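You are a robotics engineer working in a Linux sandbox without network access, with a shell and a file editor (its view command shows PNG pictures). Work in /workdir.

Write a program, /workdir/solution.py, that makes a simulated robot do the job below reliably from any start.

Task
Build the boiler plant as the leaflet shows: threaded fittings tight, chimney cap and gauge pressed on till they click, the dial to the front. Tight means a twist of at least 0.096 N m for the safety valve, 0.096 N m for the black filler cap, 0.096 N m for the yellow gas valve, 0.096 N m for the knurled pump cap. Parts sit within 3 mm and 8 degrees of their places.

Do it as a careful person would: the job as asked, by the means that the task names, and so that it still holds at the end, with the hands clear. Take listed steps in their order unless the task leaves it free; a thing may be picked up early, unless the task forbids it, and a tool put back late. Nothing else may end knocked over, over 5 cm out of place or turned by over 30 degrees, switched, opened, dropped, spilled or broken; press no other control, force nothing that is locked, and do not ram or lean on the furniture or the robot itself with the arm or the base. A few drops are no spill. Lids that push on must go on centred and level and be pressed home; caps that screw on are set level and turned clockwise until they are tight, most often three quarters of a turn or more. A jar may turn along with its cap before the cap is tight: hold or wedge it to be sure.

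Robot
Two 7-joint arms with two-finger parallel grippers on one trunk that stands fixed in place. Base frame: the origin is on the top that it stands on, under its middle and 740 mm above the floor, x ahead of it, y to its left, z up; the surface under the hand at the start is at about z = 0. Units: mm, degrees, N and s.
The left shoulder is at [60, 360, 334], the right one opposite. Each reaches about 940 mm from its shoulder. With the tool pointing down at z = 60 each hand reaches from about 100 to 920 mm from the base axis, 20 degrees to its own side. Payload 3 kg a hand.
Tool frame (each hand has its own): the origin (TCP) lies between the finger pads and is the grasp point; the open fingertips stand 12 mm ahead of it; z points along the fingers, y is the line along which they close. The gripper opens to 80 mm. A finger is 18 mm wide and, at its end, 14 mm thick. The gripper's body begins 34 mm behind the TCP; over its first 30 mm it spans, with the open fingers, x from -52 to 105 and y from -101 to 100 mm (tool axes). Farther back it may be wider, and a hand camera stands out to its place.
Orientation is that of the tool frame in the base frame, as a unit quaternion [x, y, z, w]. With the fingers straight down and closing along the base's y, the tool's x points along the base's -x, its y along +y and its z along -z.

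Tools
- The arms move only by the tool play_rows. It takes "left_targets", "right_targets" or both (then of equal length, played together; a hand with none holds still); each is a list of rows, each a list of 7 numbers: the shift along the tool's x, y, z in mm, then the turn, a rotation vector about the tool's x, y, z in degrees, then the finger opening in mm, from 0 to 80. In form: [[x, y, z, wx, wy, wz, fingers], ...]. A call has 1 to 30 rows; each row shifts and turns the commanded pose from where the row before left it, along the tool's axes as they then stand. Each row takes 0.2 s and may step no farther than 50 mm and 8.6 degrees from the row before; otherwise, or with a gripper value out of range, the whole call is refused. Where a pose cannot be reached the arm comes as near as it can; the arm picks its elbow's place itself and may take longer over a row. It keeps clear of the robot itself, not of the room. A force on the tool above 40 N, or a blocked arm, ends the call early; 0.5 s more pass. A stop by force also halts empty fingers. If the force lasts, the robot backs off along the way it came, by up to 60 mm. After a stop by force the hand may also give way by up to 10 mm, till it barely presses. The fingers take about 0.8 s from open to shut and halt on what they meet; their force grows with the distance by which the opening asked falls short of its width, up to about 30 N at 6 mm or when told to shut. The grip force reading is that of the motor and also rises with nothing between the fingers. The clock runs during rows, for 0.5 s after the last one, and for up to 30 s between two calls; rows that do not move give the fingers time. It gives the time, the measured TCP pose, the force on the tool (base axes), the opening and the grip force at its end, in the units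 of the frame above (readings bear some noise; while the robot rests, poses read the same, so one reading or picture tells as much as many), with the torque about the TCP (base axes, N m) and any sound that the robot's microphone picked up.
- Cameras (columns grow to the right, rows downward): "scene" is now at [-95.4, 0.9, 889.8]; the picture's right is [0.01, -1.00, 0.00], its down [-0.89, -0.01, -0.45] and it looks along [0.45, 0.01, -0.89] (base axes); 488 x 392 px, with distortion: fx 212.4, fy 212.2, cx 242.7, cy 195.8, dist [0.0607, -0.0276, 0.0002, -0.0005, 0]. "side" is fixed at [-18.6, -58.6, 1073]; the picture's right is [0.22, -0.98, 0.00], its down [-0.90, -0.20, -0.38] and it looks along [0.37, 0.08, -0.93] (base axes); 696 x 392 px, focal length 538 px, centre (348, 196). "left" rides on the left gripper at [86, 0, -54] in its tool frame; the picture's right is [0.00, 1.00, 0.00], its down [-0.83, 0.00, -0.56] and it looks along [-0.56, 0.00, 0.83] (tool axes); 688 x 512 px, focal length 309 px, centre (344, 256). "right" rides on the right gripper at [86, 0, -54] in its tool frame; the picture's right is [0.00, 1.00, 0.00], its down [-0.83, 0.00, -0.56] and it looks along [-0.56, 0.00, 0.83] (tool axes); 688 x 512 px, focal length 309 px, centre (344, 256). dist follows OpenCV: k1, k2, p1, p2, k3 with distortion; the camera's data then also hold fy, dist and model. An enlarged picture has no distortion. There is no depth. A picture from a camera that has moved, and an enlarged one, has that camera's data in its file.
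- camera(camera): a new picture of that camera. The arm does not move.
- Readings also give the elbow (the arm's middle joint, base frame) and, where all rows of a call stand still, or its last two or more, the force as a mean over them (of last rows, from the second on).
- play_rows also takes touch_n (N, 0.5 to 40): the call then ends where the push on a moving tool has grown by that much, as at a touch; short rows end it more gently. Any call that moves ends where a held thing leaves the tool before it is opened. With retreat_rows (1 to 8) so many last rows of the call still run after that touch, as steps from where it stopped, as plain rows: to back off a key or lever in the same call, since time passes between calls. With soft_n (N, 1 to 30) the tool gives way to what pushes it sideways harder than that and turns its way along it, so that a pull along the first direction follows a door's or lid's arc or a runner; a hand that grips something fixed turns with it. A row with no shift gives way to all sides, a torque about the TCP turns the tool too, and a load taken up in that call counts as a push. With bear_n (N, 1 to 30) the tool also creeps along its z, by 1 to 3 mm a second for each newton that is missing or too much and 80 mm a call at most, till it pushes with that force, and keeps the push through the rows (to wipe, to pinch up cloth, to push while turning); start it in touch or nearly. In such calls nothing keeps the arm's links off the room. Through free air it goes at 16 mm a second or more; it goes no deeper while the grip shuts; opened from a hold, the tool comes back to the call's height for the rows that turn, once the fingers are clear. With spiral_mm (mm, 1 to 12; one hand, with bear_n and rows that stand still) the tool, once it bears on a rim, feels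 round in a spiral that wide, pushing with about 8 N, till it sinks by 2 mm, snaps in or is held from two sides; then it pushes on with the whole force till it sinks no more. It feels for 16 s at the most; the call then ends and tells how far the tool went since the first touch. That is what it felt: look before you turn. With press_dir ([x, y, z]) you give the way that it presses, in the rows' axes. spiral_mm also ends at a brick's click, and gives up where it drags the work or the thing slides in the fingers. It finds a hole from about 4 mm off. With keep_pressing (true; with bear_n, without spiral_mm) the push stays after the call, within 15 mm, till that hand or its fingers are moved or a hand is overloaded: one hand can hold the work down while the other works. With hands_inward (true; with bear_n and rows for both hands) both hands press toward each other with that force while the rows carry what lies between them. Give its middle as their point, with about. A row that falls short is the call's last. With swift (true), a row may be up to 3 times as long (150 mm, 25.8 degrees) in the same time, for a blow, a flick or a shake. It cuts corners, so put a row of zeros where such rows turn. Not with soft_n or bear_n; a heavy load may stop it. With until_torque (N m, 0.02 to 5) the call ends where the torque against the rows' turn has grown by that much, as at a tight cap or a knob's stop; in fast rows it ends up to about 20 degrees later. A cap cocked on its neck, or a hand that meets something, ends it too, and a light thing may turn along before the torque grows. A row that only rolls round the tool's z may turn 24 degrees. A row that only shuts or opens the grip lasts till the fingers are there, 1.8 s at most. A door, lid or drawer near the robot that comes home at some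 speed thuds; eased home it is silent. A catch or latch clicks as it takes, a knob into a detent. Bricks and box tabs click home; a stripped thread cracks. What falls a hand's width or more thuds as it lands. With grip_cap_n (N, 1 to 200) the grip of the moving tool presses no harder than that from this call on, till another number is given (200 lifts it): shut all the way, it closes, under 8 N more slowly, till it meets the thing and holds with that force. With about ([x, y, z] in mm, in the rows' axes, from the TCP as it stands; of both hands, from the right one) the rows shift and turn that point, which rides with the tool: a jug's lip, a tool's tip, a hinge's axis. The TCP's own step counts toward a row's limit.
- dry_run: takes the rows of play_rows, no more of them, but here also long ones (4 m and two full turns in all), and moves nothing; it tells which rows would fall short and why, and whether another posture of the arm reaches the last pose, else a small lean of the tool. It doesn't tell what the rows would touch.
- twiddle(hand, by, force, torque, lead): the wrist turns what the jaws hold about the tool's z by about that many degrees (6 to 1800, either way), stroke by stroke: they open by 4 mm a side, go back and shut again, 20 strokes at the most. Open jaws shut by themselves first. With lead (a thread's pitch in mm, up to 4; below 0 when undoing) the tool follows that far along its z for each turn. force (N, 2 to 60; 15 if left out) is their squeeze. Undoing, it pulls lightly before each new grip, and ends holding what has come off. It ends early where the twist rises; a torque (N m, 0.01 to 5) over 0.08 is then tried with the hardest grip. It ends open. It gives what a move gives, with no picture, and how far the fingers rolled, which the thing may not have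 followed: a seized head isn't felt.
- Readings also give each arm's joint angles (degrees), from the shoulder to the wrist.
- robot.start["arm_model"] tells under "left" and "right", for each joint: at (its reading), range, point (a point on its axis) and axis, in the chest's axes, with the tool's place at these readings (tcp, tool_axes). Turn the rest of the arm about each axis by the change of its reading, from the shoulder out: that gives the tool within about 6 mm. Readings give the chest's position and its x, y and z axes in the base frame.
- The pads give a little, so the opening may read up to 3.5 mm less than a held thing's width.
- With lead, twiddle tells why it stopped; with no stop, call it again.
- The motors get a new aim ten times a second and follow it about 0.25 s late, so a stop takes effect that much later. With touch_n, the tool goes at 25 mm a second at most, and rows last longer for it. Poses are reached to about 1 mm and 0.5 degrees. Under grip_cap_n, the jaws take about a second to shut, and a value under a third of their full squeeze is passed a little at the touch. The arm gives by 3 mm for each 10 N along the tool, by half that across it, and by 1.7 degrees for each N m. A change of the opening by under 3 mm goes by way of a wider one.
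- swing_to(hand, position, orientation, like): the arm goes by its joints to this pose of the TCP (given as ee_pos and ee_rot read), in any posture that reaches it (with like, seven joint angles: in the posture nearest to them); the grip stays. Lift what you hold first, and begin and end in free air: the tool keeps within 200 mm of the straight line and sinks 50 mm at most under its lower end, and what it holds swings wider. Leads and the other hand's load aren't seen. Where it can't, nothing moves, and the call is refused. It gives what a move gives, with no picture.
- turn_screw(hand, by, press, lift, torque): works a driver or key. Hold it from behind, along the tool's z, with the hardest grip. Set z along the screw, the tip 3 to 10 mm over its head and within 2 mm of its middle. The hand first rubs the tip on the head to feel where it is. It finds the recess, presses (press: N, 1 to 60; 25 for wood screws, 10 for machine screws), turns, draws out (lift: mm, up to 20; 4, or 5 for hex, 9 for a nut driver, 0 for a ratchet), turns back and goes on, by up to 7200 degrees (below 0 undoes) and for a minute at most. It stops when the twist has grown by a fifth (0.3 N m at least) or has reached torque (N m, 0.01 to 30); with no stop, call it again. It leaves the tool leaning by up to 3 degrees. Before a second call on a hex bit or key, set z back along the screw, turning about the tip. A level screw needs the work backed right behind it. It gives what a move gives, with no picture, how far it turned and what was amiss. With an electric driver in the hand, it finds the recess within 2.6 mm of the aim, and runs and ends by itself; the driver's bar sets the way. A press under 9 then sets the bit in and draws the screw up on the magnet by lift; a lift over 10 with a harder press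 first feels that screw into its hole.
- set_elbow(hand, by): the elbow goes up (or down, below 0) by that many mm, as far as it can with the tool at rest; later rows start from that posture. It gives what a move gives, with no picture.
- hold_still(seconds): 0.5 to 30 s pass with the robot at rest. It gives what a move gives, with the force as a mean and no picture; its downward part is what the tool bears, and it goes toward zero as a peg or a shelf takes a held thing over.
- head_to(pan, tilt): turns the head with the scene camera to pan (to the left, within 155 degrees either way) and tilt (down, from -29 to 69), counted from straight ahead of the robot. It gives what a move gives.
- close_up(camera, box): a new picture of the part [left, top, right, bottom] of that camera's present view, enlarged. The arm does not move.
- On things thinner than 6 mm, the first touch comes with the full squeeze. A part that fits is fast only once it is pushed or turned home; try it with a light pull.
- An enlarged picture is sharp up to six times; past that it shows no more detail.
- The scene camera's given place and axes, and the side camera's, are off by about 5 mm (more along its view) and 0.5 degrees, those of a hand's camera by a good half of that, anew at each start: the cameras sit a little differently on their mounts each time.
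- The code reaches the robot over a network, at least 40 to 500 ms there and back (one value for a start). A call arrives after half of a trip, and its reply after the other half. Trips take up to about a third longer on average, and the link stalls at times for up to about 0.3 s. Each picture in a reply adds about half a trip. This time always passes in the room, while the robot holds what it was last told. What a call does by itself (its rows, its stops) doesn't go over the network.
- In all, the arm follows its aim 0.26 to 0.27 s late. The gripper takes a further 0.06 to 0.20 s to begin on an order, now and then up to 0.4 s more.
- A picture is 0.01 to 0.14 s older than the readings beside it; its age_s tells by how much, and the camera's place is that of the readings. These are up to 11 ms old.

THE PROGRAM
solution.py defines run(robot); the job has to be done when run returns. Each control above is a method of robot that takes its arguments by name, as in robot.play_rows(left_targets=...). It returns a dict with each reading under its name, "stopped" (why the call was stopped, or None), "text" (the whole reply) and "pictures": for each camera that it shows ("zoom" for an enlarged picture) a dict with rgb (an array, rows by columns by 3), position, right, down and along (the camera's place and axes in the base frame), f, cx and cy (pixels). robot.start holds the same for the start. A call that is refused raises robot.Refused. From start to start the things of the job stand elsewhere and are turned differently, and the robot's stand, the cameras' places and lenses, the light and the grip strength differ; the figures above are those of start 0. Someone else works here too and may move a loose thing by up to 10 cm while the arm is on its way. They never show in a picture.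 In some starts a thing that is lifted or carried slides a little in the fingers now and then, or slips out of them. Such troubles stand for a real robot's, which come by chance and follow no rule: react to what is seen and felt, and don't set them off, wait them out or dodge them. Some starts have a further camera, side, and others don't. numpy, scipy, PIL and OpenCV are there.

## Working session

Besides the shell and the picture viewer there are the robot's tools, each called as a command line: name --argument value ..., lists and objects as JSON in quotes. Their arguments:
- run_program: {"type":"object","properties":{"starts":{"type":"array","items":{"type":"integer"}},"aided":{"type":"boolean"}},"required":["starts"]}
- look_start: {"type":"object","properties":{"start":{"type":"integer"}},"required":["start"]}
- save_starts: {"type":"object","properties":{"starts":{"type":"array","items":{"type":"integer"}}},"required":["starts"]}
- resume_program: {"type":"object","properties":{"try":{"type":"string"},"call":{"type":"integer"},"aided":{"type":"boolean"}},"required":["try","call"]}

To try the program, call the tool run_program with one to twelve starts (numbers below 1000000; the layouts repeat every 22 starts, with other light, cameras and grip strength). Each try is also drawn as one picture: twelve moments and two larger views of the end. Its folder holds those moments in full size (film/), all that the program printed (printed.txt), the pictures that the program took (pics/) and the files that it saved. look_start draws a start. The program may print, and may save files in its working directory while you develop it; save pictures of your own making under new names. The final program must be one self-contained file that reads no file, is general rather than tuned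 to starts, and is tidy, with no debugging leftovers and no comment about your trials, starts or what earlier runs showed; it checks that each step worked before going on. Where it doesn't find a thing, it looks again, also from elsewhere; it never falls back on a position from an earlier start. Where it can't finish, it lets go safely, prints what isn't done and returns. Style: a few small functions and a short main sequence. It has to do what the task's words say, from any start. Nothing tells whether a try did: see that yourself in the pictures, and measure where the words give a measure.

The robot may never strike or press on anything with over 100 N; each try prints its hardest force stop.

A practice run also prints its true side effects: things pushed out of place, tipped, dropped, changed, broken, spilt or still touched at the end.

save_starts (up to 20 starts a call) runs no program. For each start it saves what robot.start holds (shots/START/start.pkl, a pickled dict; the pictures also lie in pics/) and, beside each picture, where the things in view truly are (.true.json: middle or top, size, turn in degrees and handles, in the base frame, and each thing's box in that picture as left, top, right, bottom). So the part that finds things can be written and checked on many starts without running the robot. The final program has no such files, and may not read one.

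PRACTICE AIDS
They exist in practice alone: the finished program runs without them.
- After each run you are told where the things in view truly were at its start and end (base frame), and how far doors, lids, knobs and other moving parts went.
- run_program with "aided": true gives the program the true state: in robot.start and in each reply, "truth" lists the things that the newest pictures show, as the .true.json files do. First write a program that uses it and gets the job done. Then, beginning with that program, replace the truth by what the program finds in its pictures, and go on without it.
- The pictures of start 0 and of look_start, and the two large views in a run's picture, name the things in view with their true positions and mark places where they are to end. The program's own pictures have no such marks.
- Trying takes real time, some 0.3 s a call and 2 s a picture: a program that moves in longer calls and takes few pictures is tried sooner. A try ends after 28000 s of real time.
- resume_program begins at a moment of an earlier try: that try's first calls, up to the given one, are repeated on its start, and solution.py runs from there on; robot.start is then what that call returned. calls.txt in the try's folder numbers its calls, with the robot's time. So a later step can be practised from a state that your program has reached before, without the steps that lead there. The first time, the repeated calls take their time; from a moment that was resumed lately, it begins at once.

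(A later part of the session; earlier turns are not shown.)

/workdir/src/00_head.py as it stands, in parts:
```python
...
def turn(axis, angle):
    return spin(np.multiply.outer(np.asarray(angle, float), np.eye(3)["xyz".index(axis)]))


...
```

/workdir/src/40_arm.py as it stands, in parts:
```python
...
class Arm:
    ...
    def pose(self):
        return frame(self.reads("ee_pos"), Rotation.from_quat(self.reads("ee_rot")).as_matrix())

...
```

```bash
cd /workdir && cut -c1-260 runs/015_start9/log.txt | grep -v "view [0-9]" | head -150
```

```text
[   4 cpu   0 t   2.7]   play left 8   [368.  579.3 360.8] F [-0.8  0.4  0.4] T [0.03 0.01 0.  ] w 79.6 left joints allow a turn about the tool's z of: [260.0, -170.0]
[   4 cpu   0 t   2.7] travel left 2.26 0.23 [-35.36 -31.06   0.   144.96  -0.    66.09  -0.35] [-25.9 -31.7  -8.5 145.   -4.7  66.6   3.8]
[   6 cpu   0 t   4.0]   play left 3   [372.1 580.7 359.1] F [ 0.5 -0.9  0.2] T [ 0.   -0.03 -0.02] w 79.6 left joints allow a turn about the tool's z of: [260.0, -170.0]
[  14 cpu   0 t   8.9]   play right 18   [286.2 474.3 147.6] F [0.3 0.4 0. ] T [0.05 0.01 0.03] w 79.9 right joints allow a turn about the tool's z of: [0.0, -230.0]
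[  14 cpu   0 t   8.9] travel right 1.84 0.38 [74.77 61.08  0.05 60.76  0.11 28.15 -0.3 ] [ 56.2  65.8  31.5  59.2 -43.4  33.7  19.2]
[  17 cpu   0 t  10.2]   play right 3   [287.  477.  145.2] F [ 0.4  0.4 -0.3] T [-0.01  0.03  0.01] w 79.9 right joints allow a turn about the tool's z of: [0.0, -230.0]
[  23 cpu   1 t  14.9]   play left 18   [307.7 612.1 166.4] F [ 0.4  0.2 -0.4] T [ 0.   -0.03 -0.02] w 79.6 left joints allow a turn about the tool's z of: [110.0, -190.0]
[  23 cpu   1 t  14.9] travel left 0.91 0.46 [ -49.88   -8.07   -0.02  153.9    15.88   50.02 -151.82] [  -1.2  -12.5  -50.5  154.2    3.    48.8 -142.3]
[  25 cpu   1 t  14.9]   choose pump [308.89 555.89  33.73] tilt 0 0.31 1.37 0.65 t0 | 0.50 1.36 0.65 t0 | 0.08 1.03 0.46 t81 | 0.11 0.64 0.43 t122 | 0.20 0.59 0.35 t122
[  25 cpu   1 t  14.9] inspect pump (np.float64(0.4964305544060876), np.float64(0.6503305220509942)) d[-0.18  0.57 -1.  ] tilt 0.4 yaw -0.1
[  25 cpu   1 t  14.9] PLAN pump 6.69 left 23.60 39.60 [-1.    0.   25.67] 15.00 ['bedplate']
[  31 cpu   1 t  22.6]   play right 33   [ 450.2 -548.9  364.9] F [0.9 0.8 0. ] T [-0.02  0.08 -0.02] w 79.9 right joints allow a turn about the tool's z of: [170.0, -250.0]
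[  32 cpu   1 t  23.9]   play right 33   [ 368.  -580.7  356.1] F [ 0.3 -0.2 -0.7] T [ 0.04  0.02 -0.01] w 79.9 right joints allow a turn about the tool's z of: [170.0, -260.0]
[  32 cpu   1 t  23.9] travel right 4.44 0.38 [-35.37 -31.06  -0.   144.96  -0.    66.09  -0.37] [-28.3 -31.3  -6.7 145.5  -3.4  65.7   2.5]
[  34 cpu   1 t  25.1]   play right 3   [ 369.7 -580.   361.2] F [-0.3  0.2 -0.2] T [0.   0.02 0.  ] w 79.9 right joints allow a turn about the tool's z of: [170.0, -260.0]
[  38 cpu   1 t  30.2]   play left 22   [316.5 561.1  63.7] F [ 0.7 -0.1 -0.6] T [ 0.01 -0.01  0.  ] w 40.0 left joints allow a turn about the tool's z of: [200.0, -160.0]
[  38 cpu   1 t  30.2] travel left 0.98 0.05 [-38.04   6.79  -0.07 158.95  -0.64  29.29  -0.84] [ -1.9   8.3 -33.5 158.7   9.9  29.8  -8.3]
[  40 cpu   1 t  30.2] hover pump 0.41 d[-0.07 -0.37  0.58] tilt 0.1 yaw -0.0
[  40 cpu   1 t  30.2]   joint d[-0.09 -0.1   0.22] tilt 0.1 yaw -0.0
[  43 cpu   1 t  32.8]   play left 8 {'touch_n': 5}  [310.  557.2  35.7] F [-0.3 -0.3 -0.3] T [ 0.02 -0.03  0.04] w 40.0 left joints allow a turn about the tool's z of: [210.0, -160.0]
[  44 cpu   1 t  33.9]   play left 1   [310.1 557.1  35.8] F [ 1.2 -0.5 -0.7] T [ 0.02 -0.06  0.  ] w 23.5 left joints allow a turn about the tool's z of: [210.0, -160.0]
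[  44 cpu   1 t  33.9] gripped pump 23.5 23.60 0.66 -0.09 24.3
[  48 cpu   1 t  35.6]   play left 5   [310.4 555.9  60.3] F [-0.3  0.3 -4.5] T [ 0.01 -0.02  0.02] w 23.5 left joints allow a turn about the tool's z of: [200.0, -160.0]
[  54 cpu   1 t  39.5]   play left 16   [319.  127.8  53.9] F [ 0.7  0.  -3.8] T [ 0.01 -0.03  0.  ] w 23.8 left joints allow a turn about the tool's z of: [250.0, -70.0]
[  54 cpu   1 t  39.5] travel left 2.94 0.41 [ 42.07  11.66   8.05 156.8   89.4    7.98  51.3 ] [ 33.8  11.8  16.4 157.1  89.5   6.3  50.4]
[  55 cpu   1 t  40.8]   play left 3   [322.4 127.5  53. ] F [ 0.1 -0.3 -3.5] T [ 0.03  0.01 -0.01] w 23.8 left joints allow a turn about the tool's z of: [260.0, -70.0]
[  63 cpu   2 t  45.5]   play right 35  stopped in row 20 (right hand): the force on the tool passed its limit at 40 N (the readings are from after the stop); the commanded pose is now the measured one [ 624.4 -225.7  371.4] F [ 0.  -1.3 -0.6] T [0.07 0.01 0. 
[  63 cpu   2 t  45.5] travel right 514.78 124.79 [  56.46   49.05    0.68   53.83    3.37   95.71 -168.23] [  4.3  10.2  10.   98.   -2.1  81.5 -85. ]
[  68 cpu   2 t  48.4]   play right 11   [417.8  26.3 164.1] F [-0.4  0.6  0.1] T [ 0.    0.03 -0.02] w 79.9 right joints allow a turn about the tool's z of: [240.0, -150.0]
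[  68 cpu   2 t  48.4] travel right 2.79 0.57 [  36.15   14.24    4.16  128.04   40.32   48.25 -124.98] [  11.6   15.7   28.9  128.8   32.5   45.7 -119.8]
[  71 cpu   2 t  49.7]   play right 3   [419.3  29.2 162.8] F [-0.2  1.  -0.2] T [ 0.04 -0.03 -0.01] w 79.9 right joints allow a turn about the tool's z of: [150.0, -150.0]
[  76 cpu   2 t  49.7] sight pump 0.47 766 [-0.62  0.13  4.81] [-0.18 -1.39  0.12] | bedplate 0.54 d[0.26 0.39 0.17] tilt 0.1 yaw -0.1 [array([ 0.09, -0.39, -0.24]), array([-0.02,  0.41,  0.23])]
[  78 cpu   2 t  51.9]   play left 3   [322.8 127.5  48.3] F [-0.5 -0.1 -3.7] T [-0.01  0.01  0.01] w 23.8 left joints allow a turn about the tool's z of: [250.0, -70.0]
[  81 cpu   2 t  51.9] sight pump 0.49 768 [-0.05  0.02  0.46] [0.03 0.02 0.09] | bedplate 0.54 d[-0.09 -0.04  0.02] tilt 0.0 yaw -0.0 [array([ 0.04, -0.48, -0.26]), array([-0.03,  0.48,  0.26])]
[  83 cpu   2 t  53.9]   play left 3   [322.7 127.7  48. ] F [-0.4 -0.3 -2.8] T [ 0.02 -0.02  0.  ] w 23.8 left joints allow a turn about the tool's z of: [250.0, -70.0]
[  84 cpu   2 t  54.9]   play left 2   [321.4 127.7  47.4] F [ 0.6 -0.4 -3.7] T [0.01 0.   0.  ] w 23.8 left joints allow a turn about the tool's z of: [250.0, -70.0]
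[  85 cpu   2 t  56.0]   play left 2   [322.4 127.9  48.5] F [ 0.  -0.2 -3.5] T [ 0.02 -0.03  0.02] w 23.8 left joints allow a turn about the tool's z of: [250.0, -70.0]
[  85 cpu   2 t  56.0] aligned [ 2.54 -0.14 -9.23] [ 0.26  0.05 -0.37]
[  88 cpu   2 t  58.3]   play left 8 {'touch_n': 5} stopped in row 8 (left hand): the force on the tool changed by as much as was asked; the commanded pose now lies on the row's line, as far along as the tool got [322.5 127.3  38.9] F [-0.2  0.  -3.7] T [ 0.01
[  88 cpu   2 t  58.3] lowered pump [ 0.23 -0.43 -0.03]
[  89 cpu   2 t  59.4]   play left 1   [322.4 127.8  38.9] F [-0.8 -0.2  1.2] T [0.01 0.01 0.03] w 28.8 left joints allow a turn about the tool's z of: [250.0, -160.0]
[  91 cpu   2 t  61.0]   play left 5   [322.9 135.1  61.8] F [-0.4 -0.5 -0.2] T [0.   0.02 0.  ] w 28.8 left joints allow a turn about the tool's z of: [260.0, -70.0]
[  95 cpu   2 t  61.0] placed pump 0.48 d[-0.14  0.28  0.37] tilt 0.1 yaw 0.0
[ 100 cpu   2 t  67.3]   play right 24   [ 369.9 -579.4  359.9] F [ 0.2  0.  -0.3] T [-0.01 -0.04  0.01] w 79.9 right joints allow a turn about the tool's z of: [170.0, -260.0]
[ 100 cpu   2 t  67.3] travel right 0.62 0.20 [-35.37 -31.06  -0.   144.96  -0.    66.09  -0.37] [-33.1 -31.2  -2.  145.   -1.   66.1   0.7]
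[ 105 cpu   2 t  71.6]   play left 18   [562.9 498.8 154.7] F [-0.5  0.5  0.4] T [ 0.01 -0.02  0.01] w 28.8 left joints allow a turn about the tool's z of: [190.0, -180.0]
[ 105 cpu   2 t  71.6] travel left 1.53 0.19 [-15.96  10.15   0.49 137.39   3.37  26.71 -18.4 ] [  1.1  10.7 -16.1 136.9   9.7  27.6 -23. ]
[ 106 cpu   2 t  72.9]   play left 3   [561.8 497.1 153.1] F [-0.2 -0.3 -0.4] T [ 0.   -0.01 -0.02] w 28.8 left joints allow a turn about the tool's z of: [190.0, -180.0]
[ 110 cpu   3 t  77.9]   play left 20  stopped in row 20 (left hand): the force on the tool passed its limit at 40 N (the readings are from after the stop); the commanded pose is now the measured one [620.1 552.  125.8] F [ 0.1 -1.1  0. ] T [ 0.11  0.07 -0.03]
[ 110 cpu   3 t  77.9] travel left 11.97 11.43 [ -23.25   39.87    1.68   88.46   10.51   79.73 -161.16] [ -28.6   34.7    6.1   98.5   12.4   69.1 -154.2]
[ 111 cpu   3 t  79.2]   play left 3   [615.9 562.1 129.7] F [0.6 0.6 0.4] T [ 0.01 -0.03  0.  ] w 28.8 left joints allow a turn about the tool's z of: [100.0, -290.0]
[ 111 cpu   3 t  79.2] travel left 1.44 0.91 [ -26.97   36.14    2.41   95.42   15.99   74.2  -152.62] [ -29.4   36.5    5.4   94.8   13.4   74.6 -150.9]
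[ 113 cpu   3 t  80.5]   play left 3   [616.1 561.2 128.4] F [0.  0.7 0.1] T [ 0.   -0.02  0.01] w 28.8 left joints allow a turn about the tool's z of: [100.0, -290.0]
[ 114 cpu   3 t  80.5]   choose water tank [579.92 497.57  24.05] tilt 0 0.45 1.27 0.82 t0 | 0.11 0.77 0.70 t97 | 0.11 1.07 0.66 t97 | 0.09 0.76 0.66 t85 | 0.09 1.00 0.65 t97 | 0.10 0.97 0.64 t90 | 0.09 0.98 0.63 t86 | 0.06 1.15 0.54 t85
[ 114 cpu   3 t  80.5] inspect water tank (np.float64(0.44960732384296853), np.float64(0.8185055419165733)) d[ 0.06 -0.48 -0.27] tilt 0.4 yaw 1.4
[ 115 cpu   3 t  80.5] PLAN water tank 3.29 left 44 60 [ 0.    0.   30.73] 0.00 ['bedplate']
[ 119 cpu   3 t  84.0]   play left 10   [580.7 497.2  70.7] F [0.6 0.  1.4] T [-0.01 -0.01 -0.01] w 59.8 left joints allow a turn about the tool's z of: [70.0, -340.0]
[ 119 cpu   3 t  84.0] travel left 1.25 0.28 [ -14.85   24.84    0.02  129.23    0.07   25.89 -182.91] [ -23.9   25.1    8.3  129.    -7.5   26.4 -177.4]
[ 120 cpu   3 t  84.0] hover water tank 0.52 d[-0.09  0.25  0.2 ] tilt 0.0 yaw -0.0
[ 120 cpu   3 t  84.0]   joint d[-0.04  0.1   0.12] tilt 0.0 yaw -0.0
[ 123 cpu   3 t  87.1]   play left 10 {'touch_n': 5}  [579.4 496.4  30.1] F [ 0.6 -0.7 -0.2] T [ 0.01 -0.01  0.03] w 59.8 left joints allow a turn about the tool's z of: [70.0, -340.0]
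[ 124 cpu   3 t  88.2]   play left 2   [580.5 498.   31.3] F [-0.8 -0.7  0.1] T [0.   0.02 0.01] w 59.8 left joints allow a turn about the tool's z of: [70.0, -340.0]
[ 126 cpu   3 t  89.8]   play left 1   [580.5 498.   31.2] F [0.2 0.2 0. ] T [-0.03  0.   -0.01] w 43.3 left joints allow a turn about the tool's z of: [70.0, -340.0]
[ 126 cpu   3 t  89.8] gripped water tank 43.3 44 -0.59 0.28 23.8
[ 130 cpu   3 t  91.5]   play left 5   [579.8 498.4  56.5] F [-0.2 -0.4 -2. ] T [0.   0.   0.03] w 43.3 left joints allow a turn about the tool's z of: [70.0, -340.0]
[ 138 cpu   3 t  96.8]   play left 22   [321.8  38.6  57.7] F [ 0.  -0.1 -1.2] T [ 0.01 -0.03 -0.02] w 43.3 left joints allow a turn about the tool's z of: [70.0, -350.0]
[ 138 cpu   3 t  96.8] travel left 2.52 0.12 [  50.94   14.27    0.    152.11    0.     13.62 -185.09] [  16.3   17.2   28.3  150.9  -30.8   16.2 -162.9]
[ 139 cpu   3 t  98.0]   play left 3   [321.9  35.3  59.9] F [-0.7  0.5 -0.7] T [0.01 0.   0.01] w 43.3 left joints allow a turn about the tool's z of: [70.0, -350.0]
[ 148 cpu   4 t 104.6]   play right 29   [469.2  37.2 242.4] F [0.2 0.4 0.8] T [-0.01  0.04  0.  ] w 79.9 right joints allow a turn about the tool's z of: [260.0, -70.0]
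[ 148 cpu   4 t 104.6] travel right 1.89 0.38 [  39.38   17.45    1.08  107.24   12.6    70.42 -145.37] [  17.    19.    25.7  107.4    4.7   69.8 -139.7]
[ 151 cpu   4 t 105.9]   play right 3   [470.1  37.  239.7] F [0.5 0.9 0.3] T [-0.03 -0.02  0.  ] w 79.9 right joints allow a turn about the tool's z of: [260.0, -70.0]
[ 155 cpu   4 t 105.9] sight water tank 0.38 275 [ 0.1  -0.17 -0.67] [-0.27 -0.73  0.15] | bedplate 0.38 d[0.13 0.41 0.02] tilt 0.1 yaw -0.2 [array([-0.06, -0.52, -0.04]), array([-0.02,  0.49,  0.02])]
[ 159 cpu   4 t 108.6]   play left 5   [322.9  36.1  48.3] F [ 0.3  0.7 -1.1] T [ 0.01  0.05 -0.01] w 43.3 left joints allow a turn about the tool's z of: [70.0, -350.0]
[ 162 cpu   4 t 108.6] sight water tank 0.38 269 [-0.15 -0.28  0.07] [-0.02 -0.28  0.21] | bedplate 0.38 d[-0.29 -0.39  0.13] tilt 0.0 yaw 0.3 [array([-0.14, -0.48, -0.02]), array([ 0.03,  0.38, -0.02])]
[ 165 cpu   4 t 110.5]   play left 3   [322.8  37.5  47.8] F [ 0.2 -0.2 -1.2] T [0.04 0.02 0.02] w 43.3 left joints allow a turn about the tool's z of: [70.0, -350.0]
[ 167 cpu   4 t 111.6]   play left 2   [322.2  35.5  48.2] F [-0.5  0.2 -0.7] T [0.   0.01 0.  ] w 43.3 left joints allow a turn about the tool's z of: [70.0, -350.0]
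[ 168 cpu   4 t 112.7]   play left 2   [322.1  35.9  46.9] F [ 0.6 -0.5 -1.2] T [0.01 0.04 0.  ] w 43.3 left joints allow a turn about the tool's z of: [70.0, -350.0]
[ 168 cpu   4 t 112.7] aligned [ 0.41  0.36 -8.34] [0.14 0.05 0.21]
[ 172 cpu   4 t 115.0]   play left 8 {'touch_n': 5} stopped in row 8 (left hand): the force on the tool changed by as much as was asked; the commanded pose now lies on the row's line, as far along as the tool got [322.8  36.5  39.3] F [-0.2 -0.9  0.9] T [0.04 
[ 172 cpu   4 t 115.0] lowered water tank [0.52 0.16 0.75]
[ 173 cpu   4 t 116.2]   play left 1   [322.8  36.5  39.2] F [ 0.5 -0.6  0.3] T [-0.01  0.02  0.03] w 49.4 left joints allow a turn about the tool's z of: [70.0, -350.0]
[ 174 cpu   4 t 118.1]   play left 6   [321.7  37.4  79.1] F [-0.4  0.1  0.2] T [ 0.01 -0.01  0.  ] w 49.4 left joints allow a turn about the tool's z of: [70.0, -350.0]
[ 176 cpu   4 t 118.1] placed water tank 0.47 d[0.68 0.62 0.4 ] tilt 0.4 yaw 0.1
[ 179 cpu   4 t 122.1]   play left 39   [429.2 151.3 122.2] F [ 0.2 -0.4  0.4] T [0.03 0.02 0.02] w 49.4 left hand out of reach, approached as far as the arm can: row 12 (row 12: the arm would meet the other arm; short by 23.0 mm and 8.0 degrees) left joints a
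[ 180 cpu   4 t 123.0]   play left 39   [429.1 151.4 122.2] F [ 0.8  0.  -0.2] T [ 0.05 -0.02  0.  ] w 49.4 left hand out of reach, approached as far as the arm can: row 1 (row 1: the arm would meet the other arm; short by 19.0 mm and 8.0 degrees) left joints 
[ 180 cpu   4 t 123.0] travel left 493.70 145.07 [-35.36 -31.06   0.   144.96  -0.    66.09  -0.35] [   6.9    4.1   22.5  151.1  -19.6   26.6 -133. ]
[ 182 cpu   4 t 123.9]   play left 29   [429.1 151.4 122.2] F [ 0.5 -0.1  0.3] T [ 0.02 -0.04 -0.02] w 49.4 left hand out of reach, approached as far as the arm can: row 1 (row 1: the arm would meet the other arm; short by 5.0 mm and 2.0 degrees) left joints a
[ 184 cpu   4 t 124.8]   play left 29   [429.1 151.4 122.2] F [0.8 0.1 0.1] T [-0.02 -0.01  0.  ] w 49.4 left hand out of reach, approached as far as the arm can: row 1 (row 1: the arm would meet the other arm; short by 6.0 mm and 2.0 degrees) left joints allo
[ 184 cpu   4 t 124.8] travel left 493.70 145.07 [-35.36 -31.06   0.   144.96  -0.    66.09  -0.35] [   6.9    4.1   22.5  151.1  -19.6   26.6 -133. ]
[ 186 cpu   4 t 125.7]   play left 29   [429.1 151.4 122.2] F [ 0.6  0.  -0.3] T [0.01 0.02 0.  ] w 49.4 left hand out of reach, approached as far as the arm can: row 1 (row 1: the arm would meet the other arm; short by 6.0 mm and 2.0 degrees) left joints allo
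[ 188 cpu   4 t 126.6]   play left 29   [429.1 151.3 122.2] F [-0.3 -0.3 -0.3] T [-0.01 -0.04 -0.01] w 49.4 left hand out of reach, approached as far as the arm can: row 1 (row 1: the arm would meet the other arm; short by 6.0 mm and 2.0 degrees) left joints a
[ 188 cpu   4 t 126.6] travel left 493.79 145.07 [-35.36 -31.06   0.   144.96  -0.    66.09  -0.35] [   6.9    4.1   22.5  151.1  -19.6   26.6 -133. ]
[ 189 cpu   4 t 127.5]   play left 29   [429.1 151.3 122.2] F [ 0.2 -0.5  0.3] T [ 0.02 -0.02  0.01] w 49.4 left hand out of reach, approached as far as the arm can: row 1 (row 1: the arm would meet the other arm; short by 6.0 mm and 2.0 degrees) left joints a
[ 191 cpu   5 t 128.5]   play left 29   [429.1 151.4 122.2] F [0.2 1.1 0.1] T [ 0.01 -0.01  0.04] w 49.4 left hand out of reach, approached as far as the arm can: row 1 (row 1: the arm would meet the other arm; short by 5.0 mm and 2.0 degrees) left joints allo
[ 191 cpu   5 t 128.5] travel left 493.70 145.07 [-35.36 -31.06   0.   144.96  -0.    66.09  -0.35] [   6.9    4.1   22.5  151.1  -19.6   26.6 -133. ]
[ 192 cpu   5 t 129.4]   play left 29   [429.1 151.4 122.2] F [-0.4 -0.3  0.4] T [ 0.   -0.01  0.02] w 49.4 left hand out of reach, approached as far as the arm can: row 1 (row 1: the arm would meet the other arm; short by 6.0 mm and 2.0 degrees) left joints a
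[ 193 cpu   5 t 130.3]   play left 29   [429.1 151.4 122.2] F [0.2 0.1 0.6] T [0.01 0.01 0.02] w 49.4 left hand out of reach, approached as far as the arm can: row 1 (row 1: the arm would meet the other arm; short by 5.0 mm and 2.0 degrees) left joints allow a
[ 193 cpu   5 t 130.3] travel left 493.70 145.07 [-35.36 -31.06   0.   144.96  -0.    66.09  -0.35] [   6.9    4.1   22.5  151.1  -19.6   26.6 -133. ]
[ 195 cpu   5 t 131.2]   play left 29   [429.1 151.3 122.2] F [-0.6  0.  -0.2] T [-0.04 -0.05 -0.01] w 49.4 left hand out of reach, approached as far as the arm can: row 1 (row 1: the arm would meet the other arm; short by 6.0 mm and 2.0 degrees) left joints a
[ 197 cpu   5 t 132.1]   play left 29   [429.1 151.3 122.2] F [ 0.4 -0.6  0.1] T [ 0.   -0.02  0.  ] w 49.4 left hand out of reach, approached as far as the arm can: row 1 (row 1: the arm would meet the other arm; short by 6.0 mm and 2.0 degrees) left joints a
[ 197 cpu   5 t 132.1] travel left 493.79 145.07 [-35.36 -31.06   0.   144.96  -0.    66.09  -0.35] [   6.9    4.1   22.5  151.1  -19.6   26.6 -133. ]
[ 200 cpu   5 t 133.0]   play left 29   [429.1 151.3 122.2] F [ 0.5  0.2 -0.5] T [-0.01 -0.02  0.03] w 49.4 left hand out of reach, approached as far as the arm can: row 1 (row 1: the arm would meet the other arm; short by 5.0 mm and 2.0 degrees) left joints a
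[ 200 cpu   5 t 133.0] TROUBLE the gas tank is not where it was
[ 202 cpu   5 t 134.1]   play left 29   [429.1 151.4 122.2] F [ 0.1 -0.8 -0.4] T [-0.02  0.01  0.01] w 49.4 left hand out of reach, approached as far as the arm can: row 1 (row 1: the arm would meet the other arm; short by 6.0 mm and 2.0 degrees) left joints a
[ 202 cpu   5 t 134.1] travel left 493.70 145.07 [-35.36 -31.06   0.   144.96  -0.    66.09  -0.35] [   6.9    4.1   22.5  151.1  -19.6   26.6 -133. ]
[ 203 cpu   5 t 134.9]   play left 29   [429.1 151.4 122.2] F [-0.2  0.5  0. ] T [0.03 0.   0.03] w 49.4 left hand out of reach, approached as far as the arm can: row 1 (row 1: the arm would meet the other arm; short by 6.0 mm and 2.0 degrees) left joints allo
[ 204 cpu   5 t 135.8]   play left 29   [429.1 151.3 122.2] F [-0.5  0.2  0.1] T [0.   0.02 0.  ] w 49.4 left hand out of reach, approached as far as the arm can: row 1 (row 1: the arm would meet the other arm; short by 5.0 mm and 2.0 degrees) left joints allo
[ 204 cpu   5 t 135.8] travel left 493.79 145.07 [-35.36 -31.06   0.   144.96  -0.    66.09  -0.35] [   6.9    4.1   22.5  151.1  -19.6   26.6 -133. ]
[ 205 cpu   5 t 136.7]   play left 29   [429.1 151.3 122.2] F [ 0.7 -0.2  0.2] T [ 0.01 -0.02  0.  ] w 49.4 left hand out of reach, approached as far as the arm can: row 1 (row 1: the arm would meet the other arm; short by 6.0 mm and 2.0 degrees) left joints a
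[ 207 cpu   5 t 137.7]   play left 29   [429.1 151.3 122.2] F [0.7 0.  0.4] T [ 0.    0.   -0.01] w 49.4 left hand out of reach, approached as far as the arm can: row 1 (row 1: the arm would meet the other arm; short by 5.0 mm and 2.0 degrees) left joints allo
[ 207 cpu   5 t 137.7] travel left 493.79 145.07 [-35.36 -31.06   0.   144.96  -0.    66.09  -0.35] [   6.9    4.1   22.5  151.1  -19.6   26.6 -133. ]
[ 208 cpu   5 t 138.6]   play left 29   [429.1 151.4 122.2] F [ 0.4 -0.2  0. ] T [-0.04  0.01  0.02] w 49.4 left hand out of reach, approached as far as the arm can: row 1 (row 1: the arm would meet the other arm; short by 6.0 mm and 2.0 degrees) left joints a
[ 209 cpu   5 t 139.6]   play left 29   [429.1 151.3 122.2] F [-0.3 -0.5 -0.4] T [ 0.   -0.02  0.02] w 49.4 left hand out of reach, approached as far as the arm can: row 1 (row 1: the arm would meet the other arm; short by 6.0 mm and 2.0 degrees) left joints a
[ 209 cpu   5 t 139.6] travel left 493.79 145.07 [-35.36 -31.06   0.   144.96  -0.    66.09  -0.35] [   6.9    4.1   22.5  151.1  -19.6   26.6 -133. ]
[ 210 cpu   5 t 140.5]   play left 29   [429.1 151.3 122.2] F [-0.7 -1.1  0. ] T [-0.01  0.02  0.02] w 49.4 left hand out of reach, approached as far as the arm can: row 1 (row 1: the arm would meet the other arm; short by 6.0 mm and 2.0 degrees) left joints a
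[ 212 cpu   5 t 141.4]   play left 29   [429.1 151.3 122.2] F [ 0.1 -0.5  0. ] T [ 0.03  0.01 -0.01] w 49.4 left hand out of reach, approached as far as the arm can: row 1 (row 1: the arm would meet the other arm; short by 5.0 mm and 2.0 degrees) left joints a
[ 212 cpu   5 t 141.4] travel left 493.79 145.07 [-35.36 -31.06   0.   144.96  -0.    66.09  -0.35] [   6.9    4.1   22.5  151.1  -19.6   26.6 -133. ]
[ 213 cpu   5 t 142.3]   play left 29   [429.1 151.3 122.2] F [ 1.  -0.6  0.1] T [-0.04  0.   -0.01] w 49.4 left hand out of reach, approached as far as the arm can: row 1 (row 1: the arm would meet the other arm; short by 6.0 mm and 2.0 degrees) left joints a
[ 214 cpu   5 t 143.2]   play left 29   [429.1 151.4 122.2] F [ 0.1 -0.1  0.2] T [0.01 0.   0.03] w 49.4 left hand out of reach, approached as far as the arm can: row 1 (row 1: the arm would meet the other arm; short by 6.0 mm and 2.0 degrees) left joints allo
[ 214 cpu   5 t 143.2] travel left 493.70 145.07 [-35.36 -31.06   0.   144.96  -0.    66.09  -0.35] [   6.9    4.1   22.5  151.1  -19.6   26.6 -133. ]
[ 215 cpu   5 t 144.1]   play left 29   [429.1 151.4 122.2] F [ 0.2 -0.2 -0.7] T [ 0.01  0.01 -0.03] w 49.4 left hand out of reach, approached as far as the arm can: row 1 (row 1: the arm would meet the other arm; short by 6.0 mm and 2.0 degrees) left joints a
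[ 215 cpu   5 t 144.1] TROUBLE the wing valve is not where it was
[ 216 cpu   5 t 145.2]   play left 29   [429.1 151.3 122.2] F [ 0.   0.3 -0.1] T [ 0.   -0.01  0.01] w 49.4 left hand out of reach, approached as far as the arm can: row 1 (row 1: the arm would meet the other arm; short by 6.0 mm and 2.0 degrees) left joints a
[ 216 cpu   5 t 145.2] travel left 493.79 145.07 [-35.36 -31.06   0.   144.96  -0.    66.09  -0.35] [   6.9    4.1   22.5  151.1  -19.6   26.6 -133. ]
[ 217 cpu   5 t 146.1]   play left 29   [429.1 151.4 122.2] F [ 0.4  0.  -0.2] T [-0.04 -0.01  0.01] w 49.4 left hand out of reach, approached as far as the arm can: row 1 (row 1: the arm would meet the other arm; short by 5.0 mm and 2.0 degrees) left joints a
[ 218 cpu   5 t 146.9]   play left 29   [429.1 151.4 122.2] F [ 0.   0.7 -0.8] T [ 0.01  0.01 -0.01] w 49.4 left hand out of reach, approached as far as the arm can: row 1 (row 1: the arm would meet the other arm; short by 5.0 mm and 2.0 degrees) left joints a
[ 218 cpu   5 t 146.9] travel left 493.70 145.07 [-35.36 -31.06   0.   144.96  -0.    66.09  -0.35] [   6.9    4.1   22.5  151.1  -19.6   26.6 -133. ]
[ 220 cpu   5 t 147.8]   play left 29   [429.1 151.4 122.2] F [0.1 0.8 0. ] T [ 0.   -0.01 -0.01] w 49.4 left hand out of reach, approached as far as the arm can: row 1 (row 1: the arm would meet the other arm; short by 5.0 mm and 2.0 degrees) left joints allo
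[ 223 cpu   5 t 154.3]   play right 29   [ 370.1 -581.   359.7] F [ 0.5 -0.1 -0.6] T [-0.03  0.    0.01] w 79.9 right joints allow a turn about the tool's z of: [170.0, -260.0]
[ 223 cpu   5 t 154.3] travel right 1.05 0.26 [-35.37 -31.06  -0.   144.96  -0.    66.09  -0.37] [-28.7 -31.   -6.1 144.8  -3.3  66.3   2.5]
[ 225 cpu   5 t 157.4]   play left 12   [ 202.6 -174.   124.4] F [-0.7  0.9 -1.2] T [-0.03  0.01  0.  ] w 49.4 left joints allow a turn about the tool's z of: [100.0, -270.0]
[ 225 cpu   5 t 157.4] travel left 2.63 0.20 [  67.01   29.91    2.49  106.71   18.63   68.42 -151.33] [  32.    37.9   41.5  107.8   -5.    65.5 -135.2]
[ 226 cpu   5 t 158.7]   play left 3   [ 204.7 -175.9  128.5] F [ 0.3  0.4 -0.1] T [ 0.01 -0.04  0.02] w 49.4 left joints allow a turn about the tool's z of: [100.0, -270.0]
[ 228 cpu   6 t 162.6]   play left 14   [ 166.  -102.6  142.3] F [ 0.5 -0.4 -0.6] T [ 0.01 -0.03  0.01] w 49.4 left joints allow a turn about the tool's z of: [210.0, -200.0]
[ 228 cpu   6 t 162.6] travel left 0.61 0.25 [ 74.53   5.46   4.44 147.76  44.86  17.05 -83.14] [ 31.2   7.5  46.3 149.1  34.   14.  -75.6]
[ 229 cpu   6 t 162.6]   choose pump ram [ 143.94 -138.94   23.06] tilt 0 0.61 1.00 0.36 t0
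[ 229 cpu   6 t 162.6] inspect pump ram (np.float64(0.6134818434242477), np.float64(0.36029887478392825)) d[-0.3   1.44 -0.75] tilt 0.3 yaw 4.5
[ 230 cpu   6 t 162.6] PLAN pump ram 4.43 left 16 32 [-0.1   0.4  42.94] 5.00 ['pump']
[ 232 cpu   6 t 168.3]   play left 22   [ 142.7 -136.9   69.7] F [-0.6  0.7  0.1] T [-0.01  0.   -0.04] w 32.3 left joints allow a turn about the tool's z of: [80.0, -320.0]
[ 232 cpu   6 t 168.3] travel left 1.33 0.39 [  80.97   20.79   -0.5   139.28   -1.34   14.98 -171.82] [  46.2   24.7   29.4  137.1  -37.2   19.8 -145.5]
[ 233 cpu   6 t 168.3] hover pump ram 0.49 d[ 0.16  0.24 -0.25] tilt 0.1 yaw -0.0
[ 233 cpu   6 t 168.3]   joint d[ 0.04  0.08 -0.  ] tilt 0.1 yaw -0.0
[ 234 cpu   6 t 170.9]   play left 8 {'touch_n': 5}  [ 143.6 -138.2   42.3] F [-0.4 -1.3 -0.7] T [ 0.   -0.01  0.02] w 32.3 left joints allow a turn about the tool's z of: [80.0, -330.0]
[ 235 cpu   6 t 172.0]   play left 1   [ 143.6 -138.2   42.4] F [ 0.1 -0.3  0. ] T [ 0.02 -0.03 -0.02] w 15.2 left joints allow a turn about the tool's z of: [80.0, -330.0]
[ 235 cpu   6 t 172.0] gripped pump ram 15.2 16 0.40 -0.43 24.0
[ 236 cpu   6 t 173.7]   play left 5   [ 143.2 -137.4   67.5] F [-0.1  0.1 -0.2] T [ 0.02 -0.04 -0.01] w 15.1 left joints allow a turn about the tool's z of: [80.0, -320.0]
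[ 240 cpu   6 t 180.0]   play left 28   [323.5 104.4 105.3] F [ 0.  -0.7  0.2] T [-0.02 -0.01 -0.01] w 15.1 left joints allow a turn about the tool's z of: [180.0, -140.0]
[ 240 cpu   6 t 180.0] travel left 1.71 0.31 [ 44.76   0.    -0.31 159.38  -6.26  24.99 -26.12] [ 39.4   0.2   4.9 159.3  -5.9  25.  -26.8]
[ 241 cpu   6 t 181.3]   play left 3   [321.8 102.5 106.6] F [-1.   0.2 -0.3] T [0.02 0.01 0.  ] w 15.1 left joints allow a turn about the tool's z of: [180.0, -140.0]
[ 245 cpu   6 t 186.1]   play right 20   [354.8 -12.8 190.2] F [-0.8  0.1  0.1] T [ 0.01 -0.02  0.  ] w 79.9 right joints allow a turn about the tool's z of: [60.0, -60.0]
```

```bash
cd /workdir && cat > dev/lg.sh <<'EOF'
#!/bin/bash
# lg.sh run [width]: log without routine lines
sed -E 's/(left|right) joints allow a turn.*//; s/np.float64//g; s/the commanded pose[^[]*//; s/\(the readings are from after the stop\)//; s/^\[ *([0-9]+) cpu *[0-9]+ t *([0-9]+)\.[0-9]\]/\2/; s/array//g' /workdir/runs/$1/log.txt | grep -v "^[0-9]* view " | awk '!/  play / || /limit|reach|sound|click|crack|thud|left the|blocked/' | cut -c1-${2:-200} | uniq -f1
EOF
chmod +x dev/lg.sh; dev/lg.sh 015_start10 | grep -v " travel " | head -70; echo; dev/lg.sh 015_start3 | grep -v " travel "| head -40
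```

```text
14   choose burner [328.37 380.88  34.12] tilt 0 0.60 0.99 0.78 t0 | 0.38 1.01 0.69 t4
14 inspect burner ((0.6021993968348133), (0.7777898716630968)) d[0.19 0.65 0.34] tilt 0.7 yaw -0.1
14 PLAN burner 5.26 right 33.60 40.60 [ 1.36  0.   25.59] 5.00 ['bedplate']
19 hover burner 0.61 d[ 0.07 -0.02 -0.28] tilt 0.3 yaw 0.1
19   joint d[ 0.02 -0.   -0.1 ] tilt 0.2 yaw 0.1
25 gripped burner 33.8 33.60 -0.87 -0.29 24.9
38 sight burner 0.58 480 [-0.1  -0.28  0.31] [ 0.24 -0.02  0.15] | bedplate 0.56 d[ 0.12 -0.14  0.04] tilt 0.1 yaw -0.0 [([-0.44,  0.18, -0.02]), ([ 0.29, -0.18,  0.01])]
41 sight burner 0.61 469 [ 0.38 -0.03  0.03] [ 0.04  0.07 -0.02] | bedplate 0.53 d[0.04 0.   0.06] tilt 0.1 yaw 0.0 [([-0.31,  0.28,  0.01]), ([ 0.29, -0.28, -0.03])]
46 aligned [-0.95 -0.15 -9.4 ] [-0.04  0.03 -0.01]
48 lowered burner [-0.1  -0.68 -0.25]
51 placed burner 0.60 d[ 0.45 -0.4  -0.08] tilt 0.2 yaw 0.0
65   choose gas tank [150.94  87.96  30.57] tilt 0 0.70 1.17 0.74 t0 | 0.45 1.03 0.59 t0 | 0.51 1.19 0.61 t0 | 0.40 1.16 0.56 t0 | 0.09 0.71 0.53 t95 | 0.51 1.14 0.58 t0 | 0.07 0.60 0.44 t95
65 inspect gas tank ((0.7034854560146769), (0.7390127855033133)) d[-0.7   0.13 -0.1 ] tilt 0.3 yaw -0.1
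65 PLAN gas tank 2.93 right 46 62 [-0.   -0.   36.38] 0.00 ['bedplate']
71 hover gas tank 0.66 d[ 0.03 -0.11  0.17] tilt 0.1 yaw -0.2
71   joint d[-0.04 -0.06  0.09] tilt 0.0 yaw 0.0
78 gripped gas tank 45.3 46 0.03 0.10 25.2
99 sight gas tank 0.57 644 [ 0.07  0.32 -0.3 ] [ 0.18  0.21 -0.05] | bedplate 0.50 d[-0.57  0.32  0.34] tilt 0.1 yaw 0.0 [([-0.11,  0.15, -0.32]), ([ 0.02, -0.32,  0.2 ])]
102 sight gas tank 0.55 638 [-0.1   0.21 -0.07] [ 0.05 -0.08 -0.11] | bedplate 0.51 d[-0.    0.17  0.1 ] tilt 0.0 yaw 0.0 [([-0.06,  0.17, -0.21]), ([-0.01, -0.27,  0.17])]
107 aligned [-0.1  -0.85 -9.14] [-0.04 -0.4   0.04]
109 lowered gas tank [-0.17 -0.2   1.03]
113 placed gas tank 0.59 d[0.15 0.22 0.31] tilt 0.2 yaw 0.0
133   play left 32  stopped in row 16 (left hand): the force on the tool passed its limit at 44 N ; [629.3 311.1 352.2] F [-6.8  1.1  0.7] T [-0.09 -0.49  0.27] w 79.8 
135   play left 18  stopped in row 3 (left hand): the force on the tool passed its limit at 40 N ; [630.  307.3 349.9] F [-0.3  0.3  0.1] T [-0.04  0.03 -0.01] w 79.8 
136   play left 21  stopped in row 3 (left hand): the force on the tool passed its limit at 40 N ; [630.8 302.2 350.1] F [-0.5  0.6 -0.8] T [-0.03  0.    0.01] w 79.8 
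136   choose yellow pipe [ 445.25 -206.06   31.27] tilt 0 0.56 1.00 0.68 t0
136 inspect yellow pipe ((0.5638857710041533), (0.6764277209692687)) d[ 0.23  0.19 -0.09] tilt 0.1 yaw -0.1
136 PLAN yellow pipe 2.92 right 11.90 27.90 [-0.    0.   41.55] 0.00 ['gas tank', 'burner']
142 hover yellow pipe 0.52 d[ 0.07 -0.01 -0.47] tilt 0.5 yaw 0.0
142   joint d[-0.2  -0.09 -0.33] tilt 0.5 yaw -0.0
146 gripped yellow pipe 10.9 11.90 -0.34 0.66 25.2
159 sight yellow pipe 0.56 378 [-0.7  -0.05 -0.28] [-1.07 -0.61 -0.19] | gas tank 0.65 d[ 0.2  -0.13 -0.06] tilt 0.1 yaw -0.0 | burner 0.60 d[-0.23  0.42  0.62] tilt 0.2 yaw -0.1 [([-0.14,  0.34, -0.2
162 sight yellow pipe 0.54 367 [ 0.1   0.15 -0.16] [-0.11  0.   -0.08] | gas tank 0.62 d[-0.06 -0.1  -0.06] tilt 0.0 yaw 0.0 | burner 0.60 d[-0.04 -0.06  0.  ] tilt 0.1 yaw -0.1 [([-0.04,  0.32, -0.08
166 aligned [  0.11  -0.01 -11.44] [ 0.08 -0.15 -0.02]
169 lowered yellow pipe [-0.78  0.63 -0.06]
172 placed yellow pipe 0.48 d[-0.52  0.12 -0.48] tilt 0.3 yaw -0.2
187   choose gas valve [180.07 -53.4   15.18] tilt 0 0.47 1.00 0.79 t0
187 inspect gas valve ((0.4690396027430218), (0.7851912195117021)) d[-0.89  0.85 -0.18] tilt 1.2 yaw -3.0
187 PLAN gas valve 6.03 left 23.40 39.40 [-0.2   0.42 31.96] 10.00 ['gas tank']
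193 hover gas valve 0.49 d[-0.09 -0.76 -0.13] tilt 0.3 yaw -0.0
193   joint d[-0.   -0.19  0.05] tilt 0.2 yaw 0.0
197 gripped gas valve 21.8 23.40 -0.39 0.34 24.7
207 sight gas valve 0.42 153 [-0.78  0.08 -0.19] [0.02 0.4  0.1 ] | gas tank 0.55 d[ 0.25  0.   -0.26] tilt 0.1 yaw -0.0 [([ 0.18, -0.13, -0.  ]), ([-0.22,  0.12,  0.1 ])]
209 sight gas valve 0.45 153 [-0.01 -0.17 -0.16] [ 0.13 -0.07 -0.08] | gas tank 0.54 d[ 0.09 -0.06 -0.03] tilt 0.1 yaw -0.0 [([ 0.35,  0.04, -0.02]), ([-0.27,  0.04,  0.04])]
213 aligned [  1.68  -0.14 -10.17] [ 0.03 -0.06 -0.19]
215 lowered gas valve [ 0.12 -0.06  3.3 ]
217 pressed [ 0.22 -0.06  3.3 ]
220 placed gas valve 0.47 d[-0.06  0.11  3.02] tilt 0.2 yaw -0.6

10   choose left saddle [194.39 191.06  22.79] tilt 1 0.51 1.12 0.84 t1 | 0.09 0.96 0.71 t74 | 0.07 0.93 0.62 t114 | 0.07 0.95 0.48 t103 | 0.07 1.02 0.44 t91
10 inspect left saddle ((0.512338878983306), (0.8405124025992159)) d[ 1.49 -1.34 -1.16] tilt 0.2 yaw -0.6
10 PLAN left saddle 3.13 right 19.70 35.70 [-0.   -0.   38.29] 0.00 ['bedplate']
14   play right 15   [219.6 244.2 110.9] F [ 0.7  0.2 -0.3] T [ 0.    0.   -0.02] w 35.5 right hand out of reach, approached as far as the arm can: row 2 (row 2: the arm would meet the robot's body; s
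15   play right 14   [219.5 244.2 110.9] F [ 0.2 -0.6  0. ] T [ 0.02 -0.02  0.03] w 35.5 right hand out of reach, approached as far as the arm can: row 1 (row 1: the arm would meet the robot's body; s
15 TROUBLE the right arm did not get where it should
16   play right 7   [219.5 244.2 110.9] F [ 0.6 -0.1 -0.9] T [-0.01 -0.01  0.02] w 35.5 right hand out of reach, approached as far as the arm can: row 1 (row 1: the arm would meet the robot's body; sh
17   play right 7   [219.5 244.2 110.9] F [-0.2 -0.5 -0.1] T [-0.02  0.    0.  ] w 35.5 right hand out of reach, approached as far as the arm can: row 1 (row 1: the arm would meet the robot's body; sh
18   play right 6   [219.5 244.2 110.9] F [-0.4 -0.4 -0.4] T [-0.03  0.    0.  ] w 35.5 right hand out of reach, approached as far as the arm can: row 1 (row 1: the arm would meet the robot's body; sh
19   play right 6   [219.5 244.2 110.9] F [ 0.6  0.2 -0.8] T [ 0.02 -0.01  0.01] w 35.5 right hand out of reach, approached as far as the arm can: row 1 (row 1: the arm would meet the robot's body; sh
21   play right 6   [219.5 244.2 110.9] F [-0.4 -0.6 -0.1] T [0.03 0.   0.03] w 35.5 right hand out of reach, approached as far as the arm can: row 1 (row 1: the arm would meet the robot's body; short
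22   play right 6   [219.5 244.2 110.9] F [ 0.3  0.5 -0.7] T [ 0.    0.02 -0.05] w 35.5 right hand out of reach, approached as far as the arm can: row 1 (row 1: the arm would meet the robot's body; sh
23   play right 7   [219.5 244.2 110.9] F [0.3 0.1 0. ] T [-0.01  0.    0.03] w 35.5 right hand out of reach, approached as far as the arm can: row 1 (row 1: the arm would meet the robot's body; short
24   play right 7   [219.5 244.2 110.9] F [ 0.4 -0.9  0.7] T [-0.03  0.    0.01] w 35.5 right hand out of reach, approached as far as the arm can: row 1 (row 1: the arm would meet the robot's body; sh
25   play right 6   [219.5 244.2 110.9] F [ 0.2 -1.1 -0.2] T [ 0.02 -0.01  0.02] w 35.5 right hand out of reach, approached as far as the arm can: row 1 (row 1: the arm would meet the robot's body; sh
26   play right 6   [219.5 244.2 110.9] F [ 0.   0.1 -0.6] T [0.01 0.01 0.  ] w 35.5 right hand out of reach, approached as far as the arm can: row 1 (row 1: the arm would meet the robot's body; short
27   play right 6   [219.5 244.2 110.9] F [-0.1  0.1  1.2] T [-0.01  0.04  0.01] w 35.5 right hand out of reach, approached as far as the arm can: row 1 (row 1: the arm would meet the robot's body; sh
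28   play right 6   [219.5 244.2 110.9] F [ 0.2  0.7 -0.7] T [-0.01 -0.01  0.  ] w 35.5 right hand out of reach, approached as far as the arm can: row 1 (row 1: the arm would meet the robot's body; sh
28 TROUBLE the right saddle is not where it was
39   choose burner [296.61 436.88  21.47] tilt 13 0.34 1.04 0.54 t13 | 0.18 0.96 0.39 t10
39 inspect burner ((0.33864773746460336), (0.5423257818446933)) d[-1.51 -4.53 -4.66] tilt 3.2 yaw -2.8
39 PLAN burner 11.13 left 33.60 49.60 [-0.    0.   25.65] 0.00 ['bedplate']
43   play right 31   [507.4 227.1 277.1] F [0.3 0.3 0.2] T [0.02 0.02 0.01] w 35.5 right hand out of reach, approached as far as the arm can: row 9 (row 9: the arm would meet the other arm; short by 2
48   play right 23   [516.8 195.1 278.3] F [-10.   15.5  -5.8] T [-1.31 -1.02 -0.5 ] w 35.5 right hand out of reach, approached as far as the arm can: row 2 (row 2: the arm would meet the other arm; s
48 TROUBLE the right arm did not get where it should
49   play left 15   [627.4 116.8 336.9] F [  9.5 -15.5   6.4] T [0.81 1.02 1.38] w 49.7 left hand out of reach, approached as far as the arm can: row 1 (row 1: the arm would meet the other arm; short 
50   play left 15   [627.4 116.8 336.9] F [ 10.6 -15.6   5.8] T [0.85 1.05 1.39] w 49.7 left hand out of reach, approached as far as the arm can: row 1 (row 1: the arm would meet the other arm; short 
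51   play left 15   [627.4 116.8 336.9] F [  9.7 -15.6   4.8] T [0.88 1.01 1.43] w 49.7 left hand out of reach, approached as far as the arm can: row 1 (row 1: the arm would meet the other arm; short 
53   play left 15   [627.4 116.8 336.9] F [ 10.5 -15.5   5.6] T [0.85 1.04 1.38] w 49.7 left hand out of reach, approached as far as the arm can: row 1 (row 1: the arm would meet the other arm; short 
54   play left 15   [627.4 116.8 336.9] F [  9.6 -15.5   5.1] T [0.82 1.09 1.42] w 49.7 left hand out of reach, approached as far as the arm can: row 1 (row 1: the arm would meet the other arm; short 
55   play left 15   [627.4 116.8 336.9] F [  9.5 -16.4   5.5] T [0.83 1.01 1.41] w 49.7 left hand out of reach, approached as far as the arm can: row 1 (row 1: the arm would meet the other arm; short 
56   play left 15   [627.4 116.8 336.9] F [  9.7 -15.    5.5] T [0.82 1.02 1.39] w 49.7 left hand out of reach, approached as far as the arm can: row 1 (row 1: the arm would meet the other arm; short 
57   play left 15   [627.4 116.8 336.9] F [  9.2 -15.1   5.1] T [0.86 1.07 1.4 ] w 49.7 left hand out of reach, approached as far as the arm can: row 1 (row 1: the arm would meet the other arm; short 
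58   play left 15   [627.4 116.8 336.9] F [  9.9 -15.2   5.4] T [0.78 1.03 1.42] w 49.7 left hand out of reach, approached as far as the arm can: row 1 (row 1: the arm would meet the other arm; short 
59   play left 15   [627.4 116.8 336.9] F [  9.4 -15.8   6.3] T [0.85 1.05 1.42] w 49.7 left hand out of reach, approached as far as the arm can: row 1 (row 1: the arm would meet the other arm; short 
60   play left 15   [627.4 116.8 336.9] F [ 10.8 -14.9   6.3] T [0.84 1.05 1.4 ] w 49.7 left hand out of reach, approached as far as the arm can: row 1 (row 1: the arm would meet the other arm; short 
62   play left 15   [627.4 116.8 336.9] F [ 10.  -15.    4.7] T [0.86 1.06 1.39] w 49.7 left hand out of reach, approached as far as the arm can: row 1 (row 1: the arm would meet the other arm; short 
62 TROUBLE the boiler is not where it was
63   play right 23   [516.8 195.2 278.4] F [-10.9  16.   -4.8] T [-1.31 -1.05 -0.45] w 35.5 right hand out of reach, approached as far as the arm can: row 1 (row 1: the arm would meet the other arm; s
64   play right 23   [516.8 195.2 278.4] F [-9.2 15.1 -5.6] T [-1.32 -1.02 -0.48] w 35.5 right hand out of reach, approached as far as the arm can: row 1 (row 1: the arm would meet the other arm; shor
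```

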